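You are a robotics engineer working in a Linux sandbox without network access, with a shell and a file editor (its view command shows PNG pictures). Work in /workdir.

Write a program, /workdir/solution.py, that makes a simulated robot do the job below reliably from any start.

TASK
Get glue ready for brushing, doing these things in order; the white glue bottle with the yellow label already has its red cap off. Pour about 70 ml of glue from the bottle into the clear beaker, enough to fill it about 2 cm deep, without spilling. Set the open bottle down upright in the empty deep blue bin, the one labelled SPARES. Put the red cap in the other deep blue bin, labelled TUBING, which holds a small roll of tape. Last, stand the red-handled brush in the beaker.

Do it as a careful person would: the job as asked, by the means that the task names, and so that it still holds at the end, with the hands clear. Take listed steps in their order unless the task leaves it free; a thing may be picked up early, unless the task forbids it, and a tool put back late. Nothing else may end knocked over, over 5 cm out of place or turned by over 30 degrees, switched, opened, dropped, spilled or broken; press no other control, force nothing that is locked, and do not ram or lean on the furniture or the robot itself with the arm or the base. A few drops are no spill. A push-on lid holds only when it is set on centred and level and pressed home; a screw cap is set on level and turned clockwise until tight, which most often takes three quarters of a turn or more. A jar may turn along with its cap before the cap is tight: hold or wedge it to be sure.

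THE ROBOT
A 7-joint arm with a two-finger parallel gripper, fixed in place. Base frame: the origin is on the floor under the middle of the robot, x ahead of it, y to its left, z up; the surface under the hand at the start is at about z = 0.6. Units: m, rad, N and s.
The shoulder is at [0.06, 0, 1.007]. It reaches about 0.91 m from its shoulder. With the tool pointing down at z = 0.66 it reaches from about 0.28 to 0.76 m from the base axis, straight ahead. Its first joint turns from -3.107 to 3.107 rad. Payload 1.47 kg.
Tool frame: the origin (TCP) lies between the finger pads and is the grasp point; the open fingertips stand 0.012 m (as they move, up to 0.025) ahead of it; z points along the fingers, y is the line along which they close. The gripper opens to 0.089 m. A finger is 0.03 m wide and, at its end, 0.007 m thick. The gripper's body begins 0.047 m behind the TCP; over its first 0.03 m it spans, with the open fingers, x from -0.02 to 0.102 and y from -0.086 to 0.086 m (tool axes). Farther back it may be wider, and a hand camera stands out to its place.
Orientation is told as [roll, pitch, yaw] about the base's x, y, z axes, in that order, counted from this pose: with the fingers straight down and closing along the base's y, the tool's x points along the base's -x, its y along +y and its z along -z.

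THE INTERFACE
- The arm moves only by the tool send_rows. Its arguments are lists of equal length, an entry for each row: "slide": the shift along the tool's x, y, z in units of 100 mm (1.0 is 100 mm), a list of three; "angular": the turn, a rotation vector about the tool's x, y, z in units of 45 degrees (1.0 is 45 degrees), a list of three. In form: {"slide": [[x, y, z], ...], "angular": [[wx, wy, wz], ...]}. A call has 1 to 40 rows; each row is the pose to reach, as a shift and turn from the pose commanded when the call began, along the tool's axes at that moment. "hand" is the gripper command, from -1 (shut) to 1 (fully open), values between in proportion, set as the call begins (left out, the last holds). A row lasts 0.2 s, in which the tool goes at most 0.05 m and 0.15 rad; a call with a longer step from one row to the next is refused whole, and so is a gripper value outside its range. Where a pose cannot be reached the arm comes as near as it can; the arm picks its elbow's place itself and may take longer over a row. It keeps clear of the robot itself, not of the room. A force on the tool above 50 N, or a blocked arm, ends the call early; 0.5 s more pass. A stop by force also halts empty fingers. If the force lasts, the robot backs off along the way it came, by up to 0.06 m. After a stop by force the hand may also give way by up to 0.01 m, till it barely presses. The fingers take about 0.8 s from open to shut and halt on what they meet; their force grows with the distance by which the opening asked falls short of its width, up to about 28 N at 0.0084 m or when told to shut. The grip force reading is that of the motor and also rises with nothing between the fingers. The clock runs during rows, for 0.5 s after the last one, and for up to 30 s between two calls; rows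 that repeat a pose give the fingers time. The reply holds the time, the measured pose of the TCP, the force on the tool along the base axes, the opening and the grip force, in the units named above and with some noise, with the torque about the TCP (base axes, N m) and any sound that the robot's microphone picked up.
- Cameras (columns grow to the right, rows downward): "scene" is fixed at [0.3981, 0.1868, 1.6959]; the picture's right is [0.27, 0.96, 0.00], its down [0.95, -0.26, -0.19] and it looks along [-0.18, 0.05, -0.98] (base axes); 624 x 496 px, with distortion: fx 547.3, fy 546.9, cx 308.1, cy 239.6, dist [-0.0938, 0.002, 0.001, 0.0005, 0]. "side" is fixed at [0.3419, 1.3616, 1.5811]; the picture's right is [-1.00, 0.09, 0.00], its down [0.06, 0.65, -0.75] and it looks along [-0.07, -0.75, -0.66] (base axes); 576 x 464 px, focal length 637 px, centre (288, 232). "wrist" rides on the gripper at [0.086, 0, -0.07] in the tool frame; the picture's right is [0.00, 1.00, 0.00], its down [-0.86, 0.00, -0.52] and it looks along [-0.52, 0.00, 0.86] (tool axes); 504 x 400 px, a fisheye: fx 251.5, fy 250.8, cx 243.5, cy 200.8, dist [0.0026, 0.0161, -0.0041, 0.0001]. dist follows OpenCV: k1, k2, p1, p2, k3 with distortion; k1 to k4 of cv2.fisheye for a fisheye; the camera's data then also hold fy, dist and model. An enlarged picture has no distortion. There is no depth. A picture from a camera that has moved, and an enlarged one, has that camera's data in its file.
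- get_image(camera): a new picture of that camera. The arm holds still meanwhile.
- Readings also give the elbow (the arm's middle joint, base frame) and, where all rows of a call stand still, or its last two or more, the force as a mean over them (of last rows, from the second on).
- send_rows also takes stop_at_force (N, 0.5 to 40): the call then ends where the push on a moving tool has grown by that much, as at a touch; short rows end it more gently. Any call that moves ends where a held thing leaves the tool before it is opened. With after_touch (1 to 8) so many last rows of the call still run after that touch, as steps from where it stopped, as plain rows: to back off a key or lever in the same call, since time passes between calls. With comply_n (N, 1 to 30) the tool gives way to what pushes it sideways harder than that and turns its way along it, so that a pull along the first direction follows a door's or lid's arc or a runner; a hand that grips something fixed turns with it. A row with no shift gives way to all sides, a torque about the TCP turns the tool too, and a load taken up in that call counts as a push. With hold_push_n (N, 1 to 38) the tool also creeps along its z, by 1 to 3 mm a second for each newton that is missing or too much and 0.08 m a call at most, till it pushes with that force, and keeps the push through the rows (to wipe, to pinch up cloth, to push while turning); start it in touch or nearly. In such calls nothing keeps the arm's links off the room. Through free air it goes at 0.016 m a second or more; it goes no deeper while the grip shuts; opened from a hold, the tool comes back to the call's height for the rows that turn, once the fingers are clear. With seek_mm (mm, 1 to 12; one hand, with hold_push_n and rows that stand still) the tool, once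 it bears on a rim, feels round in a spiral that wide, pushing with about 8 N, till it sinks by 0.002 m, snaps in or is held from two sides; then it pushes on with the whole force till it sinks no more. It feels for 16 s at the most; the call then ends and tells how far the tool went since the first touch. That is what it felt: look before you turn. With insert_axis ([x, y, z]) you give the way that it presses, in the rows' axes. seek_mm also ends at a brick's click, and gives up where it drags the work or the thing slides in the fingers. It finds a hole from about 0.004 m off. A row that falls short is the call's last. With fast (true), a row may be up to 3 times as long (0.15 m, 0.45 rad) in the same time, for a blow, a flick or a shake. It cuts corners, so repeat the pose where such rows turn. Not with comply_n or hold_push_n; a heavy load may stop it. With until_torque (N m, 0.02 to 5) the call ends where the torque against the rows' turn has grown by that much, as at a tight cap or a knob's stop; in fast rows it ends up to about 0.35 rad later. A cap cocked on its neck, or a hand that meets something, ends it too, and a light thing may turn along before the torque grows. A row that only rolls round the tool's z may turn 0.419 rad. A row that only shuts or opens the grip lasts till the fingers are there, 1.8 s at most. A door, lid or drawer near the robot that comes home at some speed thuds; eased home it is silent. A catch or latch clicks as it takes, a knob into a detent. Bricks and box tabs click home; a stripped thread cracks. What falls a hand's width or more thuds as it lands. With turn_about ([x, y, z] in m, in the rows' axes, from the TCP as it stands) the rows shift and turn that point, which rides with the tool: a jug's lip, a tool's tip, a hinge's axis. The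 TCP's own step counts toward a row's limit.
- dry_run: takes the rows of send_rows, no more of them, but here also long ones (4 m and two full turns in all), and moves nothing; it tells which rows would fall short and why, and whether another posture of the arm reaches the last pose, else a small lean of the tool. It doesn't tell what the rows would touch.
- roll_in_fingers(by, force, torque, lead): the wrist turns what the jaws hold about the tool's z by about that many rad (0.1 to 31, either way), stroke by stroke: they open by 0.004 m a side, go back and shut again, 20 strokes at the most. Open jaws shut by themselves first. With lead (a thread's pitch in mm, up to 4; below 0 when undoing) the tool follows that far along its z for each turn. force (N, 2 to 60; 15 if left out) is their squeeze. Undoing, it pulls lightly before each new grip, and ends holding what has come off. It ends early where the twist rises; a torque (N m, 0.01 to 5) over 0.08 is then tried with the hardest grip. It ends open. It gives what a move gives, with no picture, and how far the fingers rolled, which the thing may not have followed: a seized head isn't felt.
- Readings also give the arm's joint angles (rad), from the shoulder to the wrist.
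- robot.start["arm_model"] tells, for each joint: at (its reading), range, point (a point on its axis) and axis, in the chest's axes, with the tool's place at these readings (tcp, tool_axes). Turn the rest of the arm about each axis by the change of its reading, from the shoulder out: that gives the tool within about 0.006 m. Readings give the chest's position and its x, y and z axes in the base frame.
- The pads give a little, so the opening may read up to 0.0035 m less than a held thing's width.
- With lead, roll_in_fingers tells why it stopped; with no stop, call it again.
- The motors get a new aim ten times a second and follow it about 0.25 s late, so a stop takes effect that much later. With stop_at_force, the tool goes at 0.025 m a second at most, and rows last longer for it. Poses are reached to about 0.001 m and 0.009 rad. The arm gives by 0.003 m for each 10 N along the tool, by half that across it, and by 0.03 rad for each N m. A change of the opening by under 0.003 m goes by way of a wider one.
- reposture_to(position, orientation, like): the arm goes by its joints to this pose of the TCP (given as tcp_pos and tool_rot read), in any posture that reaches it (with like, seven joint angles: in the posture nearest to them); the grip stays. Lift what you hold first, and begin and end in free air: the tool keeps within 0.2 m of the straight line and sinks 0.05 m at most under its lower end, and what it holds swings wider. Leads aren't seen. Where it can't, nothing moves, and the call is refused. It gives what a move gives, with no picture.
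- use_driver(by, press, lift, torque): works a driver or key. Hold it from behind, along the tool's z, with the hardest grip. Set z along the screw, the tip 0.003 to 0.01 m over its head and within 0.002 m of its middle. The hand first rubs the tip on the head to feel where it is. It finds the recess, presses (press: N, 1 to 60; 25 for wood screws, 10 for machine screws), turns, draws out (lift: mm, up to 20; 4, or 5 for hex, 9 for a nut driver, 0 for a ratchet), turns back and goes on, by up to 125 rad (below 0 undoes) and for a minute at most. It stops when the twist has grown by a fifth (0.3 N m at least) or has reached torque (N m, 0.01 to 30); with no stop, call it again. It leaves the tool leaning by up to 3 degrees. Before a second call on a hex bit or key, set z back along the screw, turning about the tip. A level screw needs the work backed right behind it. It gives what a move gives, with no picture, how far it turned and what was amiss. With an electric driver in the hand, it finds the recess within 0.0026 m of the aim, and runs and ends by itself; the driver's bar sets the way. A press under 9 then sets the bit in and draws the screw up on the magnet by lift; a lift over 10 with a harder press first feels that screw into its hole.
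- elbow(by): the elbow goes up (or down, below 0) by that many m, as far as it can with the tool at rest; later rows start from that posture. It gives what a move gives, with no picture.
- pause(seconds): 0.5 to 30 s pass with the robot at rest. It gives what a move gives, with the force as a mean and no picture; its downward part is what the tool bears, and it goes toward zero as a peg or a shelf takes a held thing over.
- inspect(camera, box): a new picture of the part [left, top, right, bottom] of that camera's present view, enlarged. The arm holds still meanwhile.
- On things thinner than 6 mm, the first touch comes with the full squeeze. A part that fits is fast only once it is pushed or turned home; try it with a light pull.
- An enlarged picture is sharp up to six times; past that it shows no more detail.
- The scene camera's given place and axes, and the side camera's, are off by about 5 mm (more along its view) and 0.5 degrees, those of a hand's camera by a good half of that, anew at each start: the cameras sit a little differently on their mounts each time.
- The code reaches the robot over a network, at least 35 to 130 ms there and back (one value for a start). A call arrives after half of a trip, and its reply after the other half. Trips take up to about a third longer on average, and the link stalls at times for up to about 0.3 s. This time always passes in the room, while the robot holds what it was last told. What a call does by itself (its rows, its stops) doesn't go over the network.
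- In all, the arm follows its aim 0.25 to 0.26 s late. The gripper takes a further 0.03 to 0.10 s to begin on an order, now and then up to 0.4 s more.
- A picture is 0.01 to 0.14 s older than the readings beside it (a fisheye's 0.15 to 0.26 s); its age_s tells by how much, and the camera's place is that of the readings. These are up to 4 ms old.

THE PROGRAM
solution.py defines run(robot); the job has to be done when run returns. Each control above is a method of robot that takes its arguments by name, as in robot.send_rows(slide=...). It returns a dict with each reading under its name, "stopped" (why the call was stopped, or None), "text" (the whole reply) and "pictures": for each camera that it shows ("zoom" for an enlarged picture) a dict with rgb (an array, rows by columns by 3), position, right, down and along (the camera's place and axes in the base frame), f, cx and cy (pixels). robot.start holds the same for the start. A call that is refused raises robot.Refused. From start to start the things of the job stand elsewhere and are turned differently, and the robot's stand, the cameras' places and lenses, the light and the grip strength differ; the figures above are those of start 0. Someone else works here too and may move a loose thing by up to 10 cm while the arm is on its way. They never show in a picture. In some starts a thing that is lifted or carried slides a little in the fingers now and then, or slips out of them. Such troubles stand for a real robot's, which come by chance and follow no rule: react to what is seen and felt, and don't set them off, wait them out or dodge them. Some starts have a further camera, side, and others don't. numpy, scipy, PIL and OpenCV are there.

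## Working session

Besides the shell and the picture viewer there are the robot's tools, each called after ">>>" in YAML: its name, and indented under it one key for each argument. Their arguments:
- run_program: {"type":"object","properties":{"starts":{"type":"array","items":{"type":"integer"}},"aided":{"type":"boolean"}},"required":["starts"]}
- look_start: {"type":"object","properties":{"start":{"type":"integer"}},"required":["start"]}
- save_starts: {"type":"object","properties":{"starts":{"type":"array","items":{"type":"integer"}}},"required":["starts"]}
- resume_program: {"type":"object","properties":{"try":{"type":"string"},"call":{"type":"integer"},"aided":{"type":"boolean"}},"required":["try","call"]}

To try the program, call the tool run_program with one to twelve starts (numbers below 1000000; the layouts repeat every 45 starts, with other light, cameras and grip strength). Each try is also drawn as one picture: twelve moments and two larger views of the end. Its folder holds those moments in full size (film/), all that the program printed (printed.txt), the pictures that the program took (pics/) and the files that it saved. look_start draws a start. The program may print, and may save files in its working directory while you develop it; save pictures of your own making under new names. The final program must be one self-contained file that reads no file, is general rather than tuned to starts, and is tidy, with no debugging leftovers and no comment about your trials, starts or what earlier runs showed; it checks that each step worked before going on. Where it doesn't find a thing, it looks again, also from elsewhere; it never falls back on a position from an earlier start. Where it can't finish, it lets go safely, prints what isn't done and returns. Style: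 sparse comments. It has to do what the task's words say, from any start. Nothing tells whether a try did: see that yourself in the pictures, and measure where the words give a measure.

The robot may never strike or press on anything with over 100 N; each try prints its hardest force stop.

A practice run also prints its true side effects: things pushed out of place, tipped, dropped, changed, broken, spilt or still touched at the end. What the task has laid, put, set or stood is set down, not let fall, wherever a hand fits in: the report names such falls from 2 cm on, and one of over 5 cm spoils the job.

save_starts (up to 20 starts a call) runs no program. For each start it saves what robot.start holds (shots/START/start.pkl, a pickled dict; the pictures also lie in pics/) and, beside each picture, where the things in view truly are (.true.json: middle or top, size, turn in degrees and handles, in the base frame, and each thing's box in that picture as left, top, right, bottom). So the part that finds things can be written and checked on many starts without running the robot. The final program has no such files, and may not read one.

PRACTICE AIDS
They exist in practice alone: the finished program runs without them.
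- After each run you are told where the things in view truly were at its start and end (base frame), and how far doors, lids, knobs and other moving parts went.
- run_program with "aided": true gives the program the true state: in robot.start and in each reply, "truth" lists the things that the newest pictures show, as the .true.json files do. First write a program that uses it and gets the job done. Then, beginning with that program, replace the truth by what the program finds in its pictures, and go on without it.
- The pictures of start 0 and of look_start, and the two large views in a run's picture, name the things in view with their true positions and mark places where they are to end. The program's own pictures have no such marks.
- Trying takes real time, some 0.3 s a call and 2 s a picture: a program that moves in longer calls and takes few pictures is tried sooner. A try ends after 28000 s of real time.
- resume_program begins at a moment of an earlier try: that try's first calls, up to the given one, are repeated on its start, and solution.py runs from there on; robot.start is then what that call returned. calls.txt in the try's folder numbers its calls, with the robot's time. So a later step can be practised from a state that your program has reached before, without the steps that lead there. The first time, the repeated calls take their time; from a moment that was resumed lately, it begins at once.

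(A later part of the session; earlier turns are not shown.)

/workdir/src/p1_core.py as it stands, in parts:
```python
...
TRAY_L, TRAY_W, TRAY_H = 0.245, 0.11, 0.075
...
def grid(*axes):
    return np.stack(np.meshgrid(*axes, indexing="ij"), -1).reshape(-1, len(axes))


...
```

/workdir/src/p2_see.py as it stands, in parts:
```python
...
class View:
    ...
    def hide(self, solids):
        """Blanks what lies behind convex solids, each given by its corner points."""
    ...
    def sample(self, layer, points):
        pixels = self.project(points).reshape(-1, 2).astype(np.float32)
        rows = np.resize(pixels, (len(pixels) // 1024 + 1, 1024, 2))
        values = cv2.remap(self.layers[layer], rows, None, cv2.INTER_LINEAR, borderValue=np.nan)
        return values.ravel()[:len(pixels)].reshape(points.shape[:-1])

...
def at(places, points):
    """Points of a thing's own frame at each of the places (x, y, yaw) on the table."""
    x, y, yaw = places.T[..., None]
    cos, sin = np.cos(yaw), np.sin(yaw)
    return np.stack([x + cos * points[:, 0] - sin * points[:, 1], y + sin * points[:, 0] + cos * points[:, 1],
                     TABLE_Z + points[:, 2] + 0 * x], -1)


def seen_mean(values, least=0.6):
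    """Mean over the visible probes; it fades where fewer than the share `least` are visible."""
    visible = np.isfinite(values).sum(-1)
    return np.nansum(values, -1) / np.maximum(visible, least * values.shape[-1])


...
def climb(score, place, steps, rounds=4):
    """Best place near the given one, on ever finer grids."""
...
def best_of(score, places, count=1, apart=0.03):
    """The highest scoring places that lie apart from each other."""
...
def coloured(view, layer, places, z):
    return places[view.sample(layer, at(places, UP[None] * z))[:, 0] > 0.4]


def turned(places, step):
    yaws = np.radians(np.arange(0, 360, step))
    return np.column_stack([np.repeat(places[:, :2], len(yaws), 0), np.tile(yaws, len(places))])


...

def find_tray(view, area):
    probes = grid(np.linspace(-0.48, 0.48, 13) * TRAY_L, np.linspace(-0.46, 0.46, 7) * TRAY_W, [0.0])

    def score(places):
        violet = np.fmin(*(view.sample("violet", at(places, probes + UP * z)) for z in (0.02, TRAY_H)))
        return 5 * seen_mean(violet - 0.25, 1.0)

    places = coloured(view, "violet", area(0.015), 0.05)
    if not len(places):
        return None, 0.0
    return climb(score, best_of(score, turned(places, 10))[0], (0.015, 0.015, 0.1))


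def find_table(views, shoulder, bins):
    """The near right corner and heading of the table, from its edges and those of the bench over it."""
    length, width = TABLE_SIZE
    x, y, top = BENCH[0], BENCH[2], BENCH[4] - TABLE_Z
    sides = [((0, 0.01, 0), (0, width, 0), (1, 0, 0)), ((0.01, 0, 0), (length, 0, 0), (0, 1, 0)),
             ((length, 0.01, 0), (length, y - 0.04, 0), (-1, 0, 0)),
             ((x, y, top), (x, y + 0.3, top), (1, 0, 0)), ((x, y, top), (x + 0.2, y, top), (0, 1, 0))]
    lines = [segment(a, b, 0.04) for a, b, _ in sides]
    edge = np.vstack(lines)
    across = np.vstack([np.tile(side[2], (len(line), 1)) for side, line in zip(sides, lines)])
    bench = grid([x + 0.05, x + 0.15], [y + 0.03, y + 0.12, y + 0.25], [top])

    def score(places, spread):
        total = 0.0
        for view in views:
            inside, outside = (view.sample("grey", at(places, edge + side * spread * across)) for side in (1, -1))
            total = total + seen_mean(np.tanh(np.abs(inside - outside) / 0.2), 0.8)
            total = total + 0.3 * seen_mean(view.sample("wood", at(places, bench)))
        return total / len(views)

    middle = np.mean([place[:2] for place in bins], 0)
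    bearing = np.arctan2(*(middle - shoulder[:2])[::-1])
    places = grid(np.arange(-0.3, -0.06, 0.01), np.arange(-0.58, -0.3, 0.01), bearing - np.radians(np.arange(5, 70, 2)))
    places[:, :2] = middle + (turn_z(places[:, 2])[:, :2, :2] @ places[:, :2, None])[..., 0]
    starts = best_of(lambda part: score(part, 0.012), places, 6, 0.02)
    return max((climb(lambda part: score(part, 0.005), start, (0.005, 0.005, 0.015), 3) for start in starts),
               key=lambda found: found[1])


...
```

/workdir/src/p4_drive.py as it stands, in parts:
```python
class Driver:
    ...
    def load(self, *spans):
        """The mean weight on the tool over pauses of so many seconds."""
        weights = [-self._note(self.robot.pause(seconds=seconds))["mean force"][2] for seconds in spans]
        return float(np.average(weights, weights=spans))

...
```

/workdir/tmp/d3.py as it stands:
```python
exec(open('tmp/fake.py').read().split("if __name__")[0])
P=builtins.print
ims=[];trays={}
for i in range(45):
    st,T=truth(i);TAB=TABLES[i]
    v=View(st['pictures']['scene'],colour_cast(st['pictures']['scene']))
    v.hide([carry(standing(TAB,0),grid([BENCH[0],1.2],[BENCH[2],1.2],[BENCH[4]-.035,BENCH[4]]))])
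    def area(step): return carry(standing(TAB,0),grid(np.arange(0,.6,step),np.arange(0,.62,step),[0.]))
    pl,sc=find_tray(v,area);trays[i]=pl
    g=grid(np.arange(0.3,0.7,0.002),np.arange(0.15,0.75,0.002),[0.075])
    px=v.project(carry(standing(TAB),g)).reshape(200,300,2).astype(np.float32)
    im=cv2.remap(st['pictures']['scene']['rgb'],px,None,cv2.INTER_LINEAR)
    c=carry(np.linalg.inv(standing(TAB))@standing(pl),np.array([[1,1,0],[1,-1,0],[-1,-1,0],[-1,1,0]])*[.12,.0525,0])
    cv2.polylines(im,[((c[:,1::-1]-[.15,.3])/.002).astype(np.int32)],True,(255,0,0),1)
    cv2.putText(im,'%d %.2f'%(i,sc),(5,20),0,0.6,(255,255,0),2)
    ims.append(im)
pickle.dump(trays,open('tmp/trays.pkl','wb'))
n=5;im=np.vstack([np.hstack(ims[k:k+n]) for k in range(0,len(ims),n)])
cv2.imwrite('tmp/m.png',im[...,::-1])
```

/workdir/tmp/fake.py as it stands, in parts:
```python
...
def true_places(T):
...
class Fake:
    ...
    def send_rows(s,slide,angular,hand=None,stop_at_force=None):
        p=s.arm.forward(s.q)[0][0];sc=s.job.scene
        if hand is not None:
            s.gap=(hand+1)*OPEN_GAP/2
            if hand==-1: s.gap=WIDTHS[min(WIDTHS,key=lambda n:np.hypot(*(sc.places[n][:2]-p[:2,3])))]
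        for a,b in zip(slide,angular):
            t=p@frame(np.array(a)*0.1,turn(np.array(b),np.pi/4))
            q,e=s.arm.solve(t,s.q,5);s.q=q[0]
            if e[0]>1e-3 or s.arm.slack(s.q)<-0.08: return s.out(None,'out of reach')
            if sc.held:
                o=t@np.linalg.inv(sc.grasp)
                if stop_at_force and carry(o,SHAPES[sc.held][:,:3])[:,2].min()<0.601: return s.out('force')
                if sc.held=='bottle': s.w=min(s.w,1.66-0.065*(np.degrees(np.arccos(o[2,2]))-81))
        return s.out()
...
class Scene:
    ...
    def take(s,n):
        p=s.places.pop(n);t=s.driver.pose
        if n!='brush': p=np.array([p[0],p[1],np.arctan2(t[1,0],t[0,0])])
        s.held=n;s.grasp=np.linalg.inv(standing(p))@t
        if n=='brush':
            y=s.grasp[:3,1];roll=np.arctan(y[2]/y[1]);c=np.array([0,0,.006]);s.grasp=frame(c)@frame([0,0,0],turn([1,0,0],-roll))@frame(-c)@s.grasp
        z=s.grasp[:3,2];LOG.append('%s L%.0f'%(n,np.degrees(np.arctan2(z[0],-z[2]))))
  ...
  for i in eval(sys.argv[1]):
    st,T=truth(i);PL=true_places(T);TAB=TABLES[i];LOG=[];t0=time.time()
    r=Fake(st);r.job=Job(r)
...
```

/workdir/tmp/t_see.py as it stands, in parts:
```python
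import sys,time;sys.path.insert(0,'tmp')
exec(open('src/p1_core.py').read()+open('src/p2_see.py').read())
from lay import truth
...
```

View /workdir/tmp/m.png

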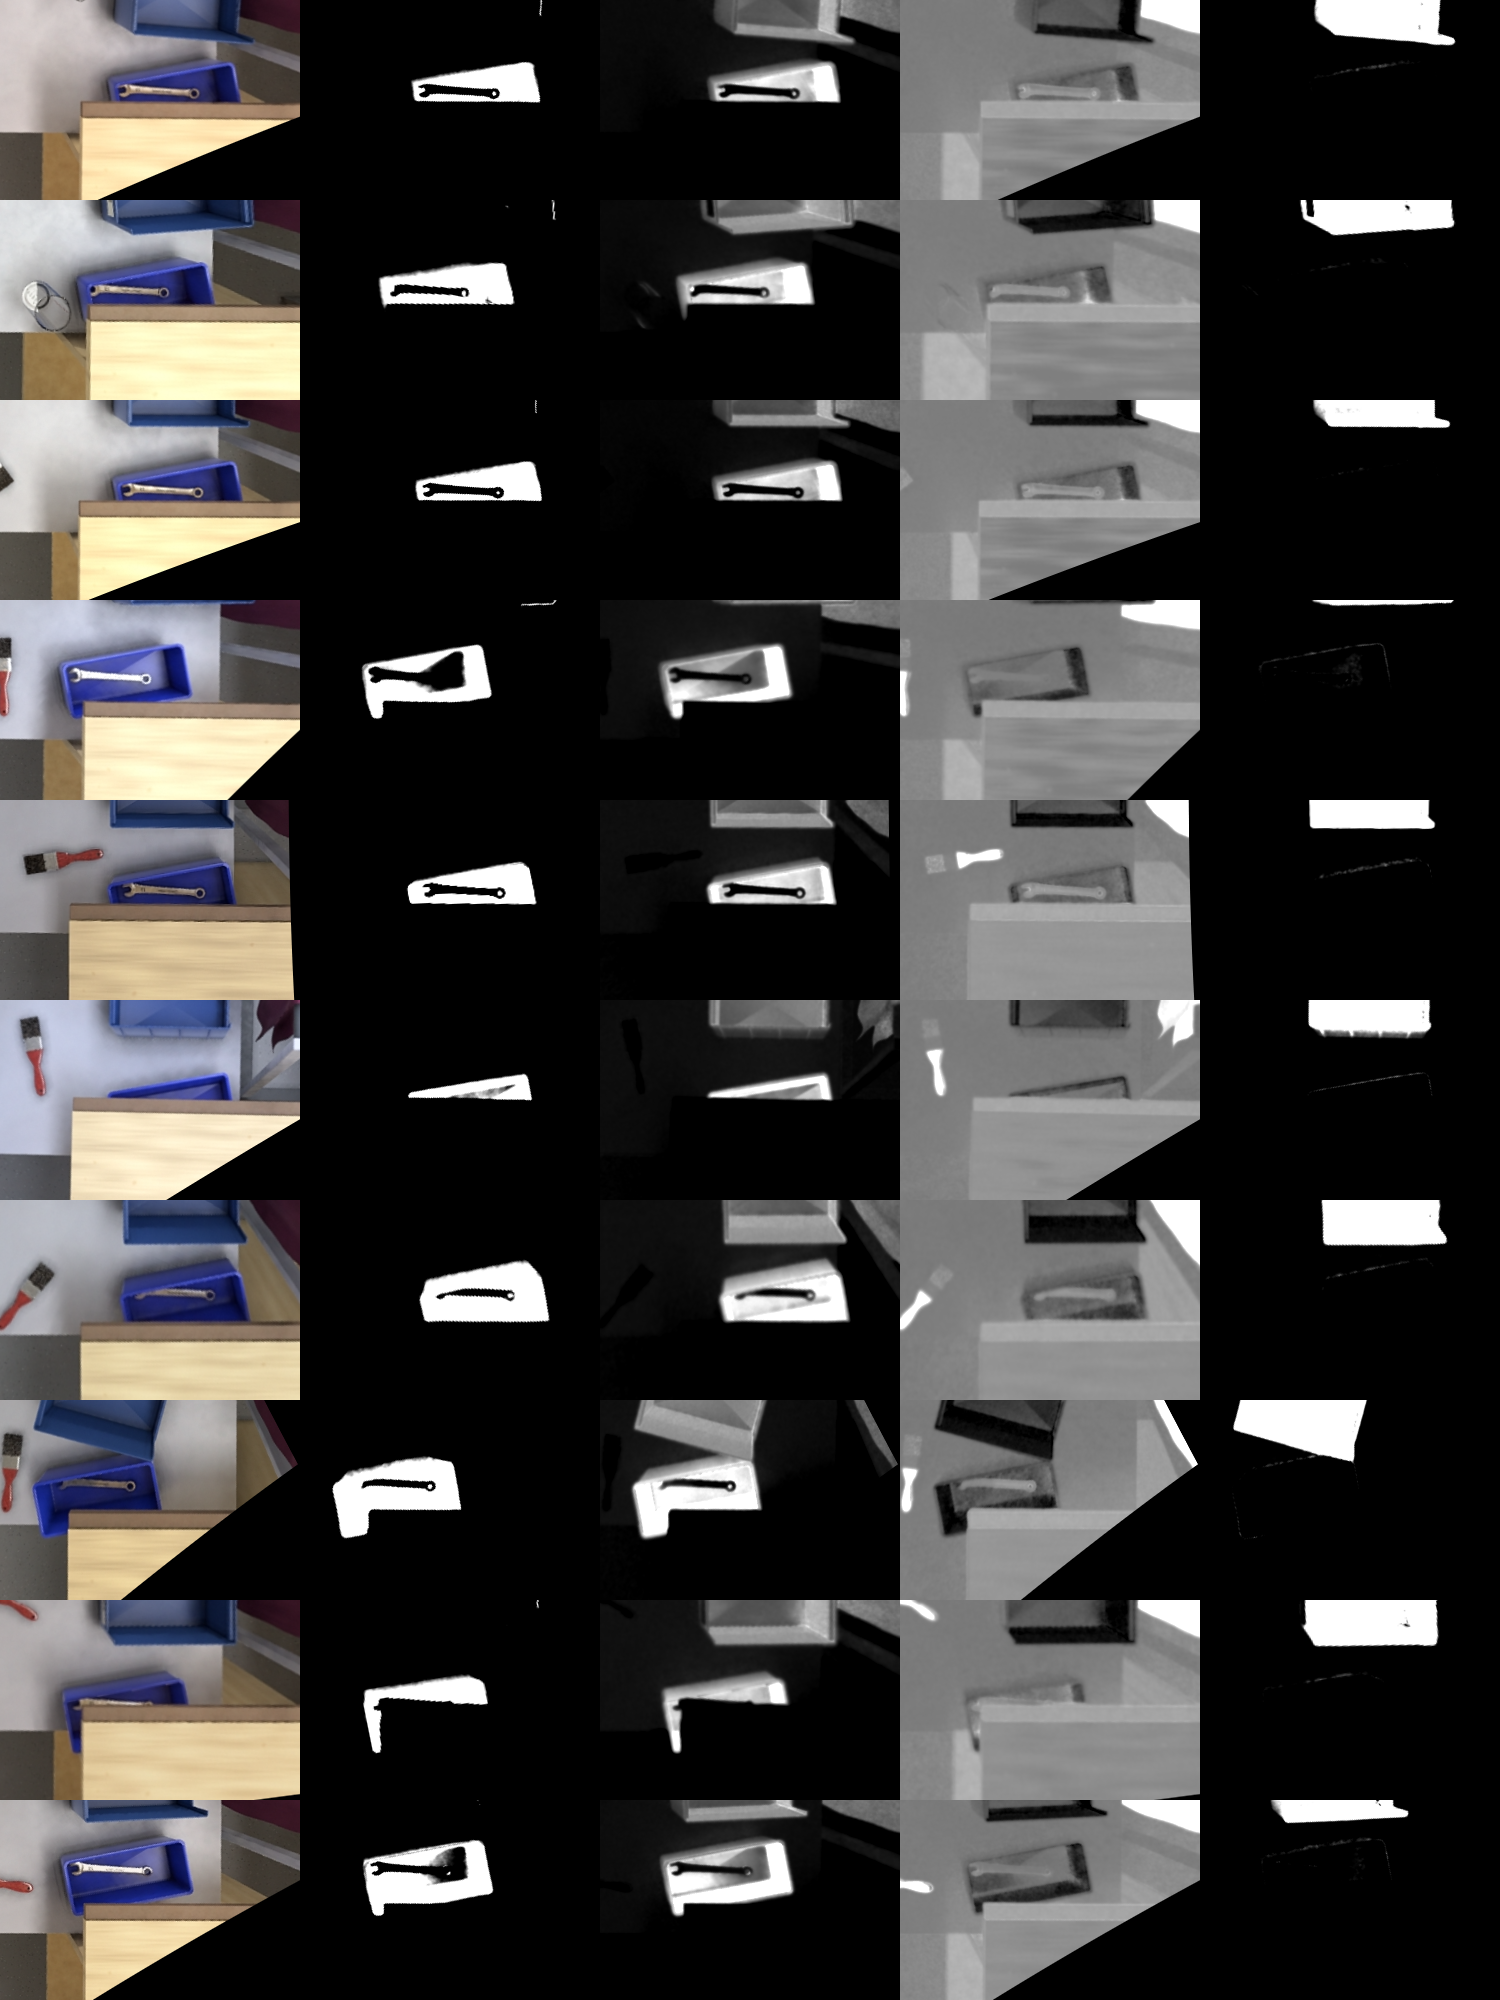

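```bash
cd /workdir; export OMP_NUM_THREADS=1 OPENBLAS_NUM_THREADS=1; python - <<'EOF'
s=open('src/p2_see.py').read()
a=s.index('def find_tray');b=s.index('def find_table')
s=s[:a]+'''def find_tray(view, area):
    probes = grid(np.linspace(-0.48, 0.48, 21) * TRAY_L, np.linspace(-0.46, 0.46, 11) * TRAY_W, [0.8 * TRAY_H])

    def score(places):
        return 6 * seen_mean(view.sample("violet", at(places, probes)), 1.0)

    places = coloured(view, "violet", area(0.015), 0.8 * TRAY_H)
    if not len(places):
        return None, 0.0
    return climb(score, best_of(score, turned(places, 15))[0], (0.015, 0.015, 0.1))


'''+s[b:]
open('src/p2_see.py','w').write(s)
s=open('tmp/d3.py').read()
s=s.replace("    v.hide(","    #v.hide(")
open('tmp/d3.py','w').write(s)
s=open('tmp/fake.py').read()
s=s.replace("PL=true_places(T);","PL=true_places(T);PL['tray']=pickle.load(open('tmp/trays.pkl','rb'))[i%45];").replace("np.arccos(o[2,2])","np.arccos(min(1,o[2,2]))")
s=s.replace("if n=='brush':\n            y=","if 0:\n            y=").replace("if hand==-1: s.gap=","if hand==-1: s.gap=1.0*")
open('tmp/fake.py','w').write(s)
EOF
python tmp/d3.py; (python tmp/fake.py 'range(0,45,2)' > tmp/o1.txt 2>&1 &  python tmp/fake.py 'range(1,45,2)' > tmp/o2.txt 2>&1; wait); sort -n tmp/o1.txt tmp/o2.txt | cut -c1-330
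```

```text
0 None(125,47,0.73) bott(75,81,0.32) bottle L30 beak(33,86,0.66) spar(14,79,0.98) cap(6,113,0.27) cap L15 tubi(9,64,0.59) brus(72,160,0.06) brush L5 [2] beak(65,141,0.47) n99 t17
1 None(125,95,0.81) bott(51,143,0.48) bottle L30 [2] beak(71,90,0.75) spar(14,65,1.00) cap(69,94,0.29) cap L-0 tubi(7,104,0.26) brus(8,92,0.29) brush L-13 tabl(34,100,0.77) brus(72,136,0.52) brush L8 [2] beak(62,104,0.44) n107 t20
2 None(139,109,0.63) bott(89,111,0.48) bottle L30 [2] beak(18,68,0.58) [2] spar(8,113,0.23) cap(61,83,0.23) cap L15 tubi(9,83,0.48) brus(69,167,0.48) brush L-15 tabl(43,152,0.40) brus(19,114,0.85) brush L8 [2] beak(29,152,0.59) n99 t15
3 None(139,66,0.48) !there is no safe way to the bottle! !there is no safe way to the bottle! !there is no safe way to the bottle! !there is no safe way to the bottle! !there is no safe way to the bottle! FAIL there is no safe way to the bottle n8 t10
4 None(125,77,0.83) bott(31,112,0.52) bottle L30 beak(72,91,0.43) spar(8,90,0.95) [2] cap(22,57,0.16) cap L-0 tubi(7,62,0.60) brus(61,100,0.80) brush L30 [2] beak(129,91,0.51) n95 t12
5 None(125,96,0.91) bott(42,126,0.54) bottle L30 [2] beak(40,68,0.85) spar(14,52,1.01) cap(63,81,0.23) cap L0 tubi(7,80,0.67) brus(19,73,0.36) brush L29 tabl(34,60,0.39) [2] brus(68,92,0.39) brush L18 [2] beak(98,132,1.01) n112 t13
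6 None(125,96,0.82) bott(42,127,0.73) bottle L30 [2] beak(65,76,0.77) spar(14,60,0.95) cap(69,105,0.23) cap L0 tubi(7,81,0.54) brus(5,88,0.87) brush L-13 tabl(45,130,0.82) brus(72,141,0.57) brush L8 [2] beak(67,98,0.44) n108 t17
7 None(125,92,0.61) bott(96,111,0.27) bottle L30 beak(37,101,0.62) spar(14,104,0.33) [2] cap(64,79,0.24) cap L15 tubi(9,99,0.38) brus(42,107,0.71) brush L18 [2] beak(93,178,0.70) n92 t13
8 None(179,68,0.86) bott(30,122,0.40) bottle L30 beak(52,108,0.43) [2] spar(8,102,0.91) cap(64,129,0.30) cap L15 tubi(9,84,0.53) brus(61,137,0.88) brush L30 [2] beak(51,97,0.47) n87 t14
9 None(125,73,0.93) bott(52,109,0.34) bottle L30 beak(39,82,0.51) spar(14,89,0.81) cap(40,60,0.25) cap L15 tubi(9,66,0.45) brus(45,106,0.30) brush L-44 !there is no safe way to the table! !there is no safe way to the table! !there is no safe way to the table! !there is no safe way to the table! !there is no safe way to the table
10 None(139,106,0.83) bott(79,147,0.72) bottle L30 [2] beak(32,90,1.03) spar(14,102,0.93) cap(38,104,0.29) cap L15 tubi(9,84,0.65) brus(61,84,0.33) brush L30 beak(66,131,0.65) n91 t10
11 None(125,75,0.78) bott(70,106,0.40) bottle L30 [2] beak(16,34,0.18) spar(14,66,0.69) cap(64,113,0.42) cap L15 tubi(9,83,0.47) brus(72,120,0.83) brush L8 [3] beak(37,70,0.38) n89 t15
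12 None(125,97,0.73) bott(104,97,0.30) bottle L30 beak(37,55,0.11) spar(14,119,0.37) [2] cap(18,106,0.26) cap L15 tubi(9,66,0.36) brus(61,84,0.46) brush L30 [2] beak(70,134,0.47) n96 t13
13 None(139,62,0.49) bott(48,112,0.31) bottle L30 beak(52,79,0.88) spar(14,76,0.96) cap(69,86,0.25) cap L0 tubi(7,103,0.28) brus(13,56,0.21) brush L-29 [2] tabl(37,79,0.30) [2] brus(41,118,0.43) brush L8 [2] beak(97,122,0.44) n109 t13
14 None(139,105,0.83) bott(53,106,0.43) bottle L30 beak(51,76,0.34) [2] spar(5,88,0.24) cap(60,112,0.15) cap L0 tubi(7,63,0.44) brus(72,104,0.33) brush L5 [2] beak(75,148,0.88) n91 t9
15 None(139,68,0.50) bott(48,130,0.36) bottle L30 beak(60,86,0.87) [2] spar(5,115,0.61) cap(69,89,0.27) cap L0 tubi(7,55,0.28) brus(42,70,0.17) brush L-27 tabl(11,117,0.39) brus(18,68,0.28) brush L30 [2] beak(61,104,0.44) n104 t14
16 None(155,77,0.45) bott(64,133,0.41) bottle L30 [2] beak(33,84,0.55) spar(14,108,0.33) [2] cap(39,59,0.25) cap L15 tubi(9,65,0.44) brus(61,96,0.61) brush L30 beak(52,122,0.45) n93 t15
17 None(139,109,0.72) bott(34,145,0.54) bottle L30 [2] beak(72,105,0.82) spar(8,96,1.00) cap(40,129,0.32) cap L15 tubi(9,84,0.62) brus(26,111,0.28) brush L-15 tabl(54,122,0.36) brus(24,81,0.72) brush L42 [2] beak(157,95,0.44) n113 t18
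18 None(179,106,0.63) bott(54,114,0.47) bottle L30 beak(72,139,0.50) spar(14,107,0.53) [2] cap(64,79,0.24) cap L15 tubi(9,99,0.40) brus(12,126,0.39) brush L15 [2] tabl(69,113,0.93) brus(37,116,0.90) brush L18 [2] beak(108,168,0.51) n108 t22
19 None(139,105,0.83) bott(56,128,0.52) bottle L30 [2] beak(71,87,0.25) spar(14,95,0.94) cap(37,106,0.29) cap L15 tubi(9,84,0.66) brus(21,143,0.71) brush L8 [2] beak(126,117,0.66) n95 t12
20 None(139,113,0.61) bott(112,131,0.47) bottle L30 beak(20,81,0.75) [2] spar(5,115,0.28) [2] cap(44,112,0.36) cap L15 [2] tubi(9,84,0.54) brus(12,132,0.63) brush L8 [2] beak(44,152,0.57) n91 t16
21 [None] [None] [None] [None] [None] [None] [None] FAIL there is no safe way to the viewpoint n0 t10
22 None(155,97,0.45) bott(81,114,0.44) bottle L30 beak(43,93,0.53) spar(8,86,0.74) cap(57,76,0.23) cap L0 tubi(7,78,0.85) brus(37,141,0.41) brush L-15 tabl(62,108,0.57) brus(32,76,0.78) brush L8 [2] beak(65,142,0.63) n104 t12
23 None(139,59,0.50) bott(30,156,0.47) bottle L30 [2] beak(64,85,0.76) spar(14,79,0.92) cap(69,93,0.28) cap L-0 tubi(7,104,0.27) brus(15,114,0.08) brush L8 [2] beak(59,82,0.43) n92 t15
24 None(139,109,0.72) bott(73,110,0.35) bottle L30 beak(43,75,0.56) [2] spar(5,88,0.76) cap(48,110,0.15) cap L0 tubi(7,63,0.48) brus(68,134,0.52) brush L18 [2] beak(101,133,0.87) n90 t11
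25 None(139,86,0.70) bott(38,102,0.43) bottle L30 [2] beak(65,88,0.71) [2] spar(14,118,0.49) [2] cap(46,87,0.29) cap L15 tubi(9,65,0.41) brus(70,149,0.21) brush L15 tabl(18,134,0.69) brus(35,131,0.74) brush L18 [2] beak(78,95,0.58) n104 t15
26 None(125,94,0.81) bott(61,131,0.49) bottle L30 [2] beak(61,112,0.30) spar(14,89,0.97) [2] cap(69,116,0.18) cap L0 tubi(7,84,0.25) brus(16,86,0.33) brush L-45 !there is no safe way to the table! !there is no safe way to the table! !there is no safe way to the table! !there is no safe way to the table! !there is no safe way to 
27 None(139,86,0.71) bott(29,103,0.36) bottle L30 [2] beak(72,87,0.36) spar(14,132,0.52) [2] cap(20,83,0.29) cap L15 tubi(9,65,0.43) brus(8,85,0.12) brush L5 [2] beak(55,59,0.48) n96 t10
28 None(125,76,0.96) bott(57,119,0.32) bottle L30 [2] beak(72,87,0.88) [2] spar(14,108,0.98) [2] cap(69,93,0.17) cap L0 tubi(7,80,0.26) brus(69,113,0.32) brush L-15 tabl(40,120,0.37) brus(38,109,0.57) brush L0 tabl(38,109,0.57) brus(38,109,0.57) brush L0 tabl(38,109,0.57) !the brush cannot be held so that it goes into the beaker
29 None(125,101,0.61) bott(50,149,0.48) bottle L30 [2] beak(72,160,0.65) [2] spar(14,94,0.47) [2] cap(68,116,0.31) cap L15 tubi(9,67,0.42) brus(42,116,0.98) brush L18 [2] beak(108,176,0.54) n91 t16
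30 None(125,77,0.67) bott(69,155,0.50) bottle L30 beak(72,116,0.39) [2] spar(8,114,0.25) cap(63,84,0.23) cap L15 tubi(9,83,0.47) brus(24,125,0.34) brush L-0 tabl(67,134,0.62) brus(37,104,0.96) brush L5 [2] beak(75,102,0.84) n101 t16
31 [None] [None] [None] [None] [None] [None] [None] FAIL there is no safe way to the viewpoint n0 t10
32 None(125,78,0.94) bott(80,63,0.35) bottle L30 beak(53,93,0.59) spar(8,84,0.90) cap(22,123,0.24) cap L15 tubi(9,83,0.75) [2] brus(61,134,0.33) brush L-29 !there is no safe way to the table! !there is no safe way to the table! !there is no safe way to the table! !there is no safe way to the table! !there is no safe way to the t
33 None(139,107,0.73) bott(25,79,0.22) bottle L30 beak(72,104,0.67) [2] spar(14,127,0.45) [2] cap(64,87,0.36) cap L15 tubi(9,67,0.33) brus(55,133,0.49) brush L8 [2] beak(126,52,0.24) n93 t15
34 None(155,80,0.44) bott(32,90,0.63) bottle L30 [2] beak(72,74,0.94) [2] spar(5,81,0.67) cap(31,112,0.16) cap L0 tubi(7,62,0.60) brus(19,120,0.76) brush L5 [2] beak(64,90,0.45) n88 t10
35 None(139,113,0.74) bott(65,110,0.38) bottle L30 [None] [2] beak(18,134,0.39) spar(14,135,0.35) cap(68,84,0.32) cap L15 tubi(9,80,0.21) brus(45,92,0.36) brush L-44 [2] tabl(31,49,0.43) [2] brus(39,79,0.22) brush L8 [2] beak(32,110,0.35) n101 t16
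36 None(139,56,0.45) bott(76,121,0.35) bottle L30 beak(43,84,0.49) spar(14,61,0.75) cap(44,130,0.31) cap L15 tubi(9,73,0.38) brus(30,115,0.55) brush L18 [2] beak(82,147,0.41) n90 t11
37 None(155,74,0.47) bott(45,73,0.70) bottle L30 [2] beak(67,83,0.67) spar(14,104,0.95) [2] cap(69,99,0.17) cap L-0 tubi(7,80,0.25) brus(43,92,0.84) brush L18 [2] beak(84,84,0.69) n97 t14
38 None(125,77,0.80) bott(96,140,0.38) bottle L30 [2] beak(23,92,0.70) [2] spar(14,57,0.76) cap(42,129,0.29) cap L15 tubi(9,84,0.64) brus(72,159,0.19) brush L5 [2] beak(36,141,0.69) n92 t9
39 None(125,95,0.91) bott(85,137,0.67) bottle L30 [2] beak(71,91,0.65) [2] spar(14,96,0.80) cap(67,77,0.22) cap L0 tubi(7,79,0.83) brus(22,106,0.19) brush L-15 tabl(47,125,0.54) brus(22,90,0.96) brush L5 [2] beak(62,84,0.96) n106 t12
40 None(139,112,0.63) bott(55,164,0.46) bottle L30 [2] beak(34,75,0.78) [2] spar(14,138,0.40) cap(68,81,0.29) cap L15 tubi(9,64,0.18) brus(7,125,0.51) brush L5 [2] beak(51,166,0.75) n94 t11
41 None(125,77,0.83) bott(57,105,0.28) bottle L30 beak(70,98,0.78) [2] spar(14,135,0.33) [2] cap(64,85,0.32) cap L15 tubi(9,67,0.33) brus(25,105,0.86) brush L18 [2] beak(86,111,0.50) n90 t11
42 None(125,97,0.82) !there is no safe way to the bottle! !there is no safe way to the bottle! !there is no safe way to the bottle! !there is no safe way to the bottle! !there is no safe way to the bottle! FAIL there is no safe way to the bottle n7 t6
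43 None(186,152,0.74) bott(94,175,0.55) bottle L30 beak(21,99,0.39) [2] spar(14,86,0.49) [2] cap(46,116,0.32) cap L15 tubi(9,72,0.41) brus(61,118,0.57) brush L30 [2] beak(60,210,0.53) n90 t11
44 None(139,105,0.71) bott(71,147,0.41) bottle L30 [2] beak(67,106,0.58) [2] spar(5,87,0.20) cap(55,111,0.15) cap L-0 tubi(7,63,0.46) brus(20,124,0.30) brush L-0 tabl(56,136,0.76) brus(72,137,0.69) brush L8 [2] beak(101,115,0.54) n107 t11
```

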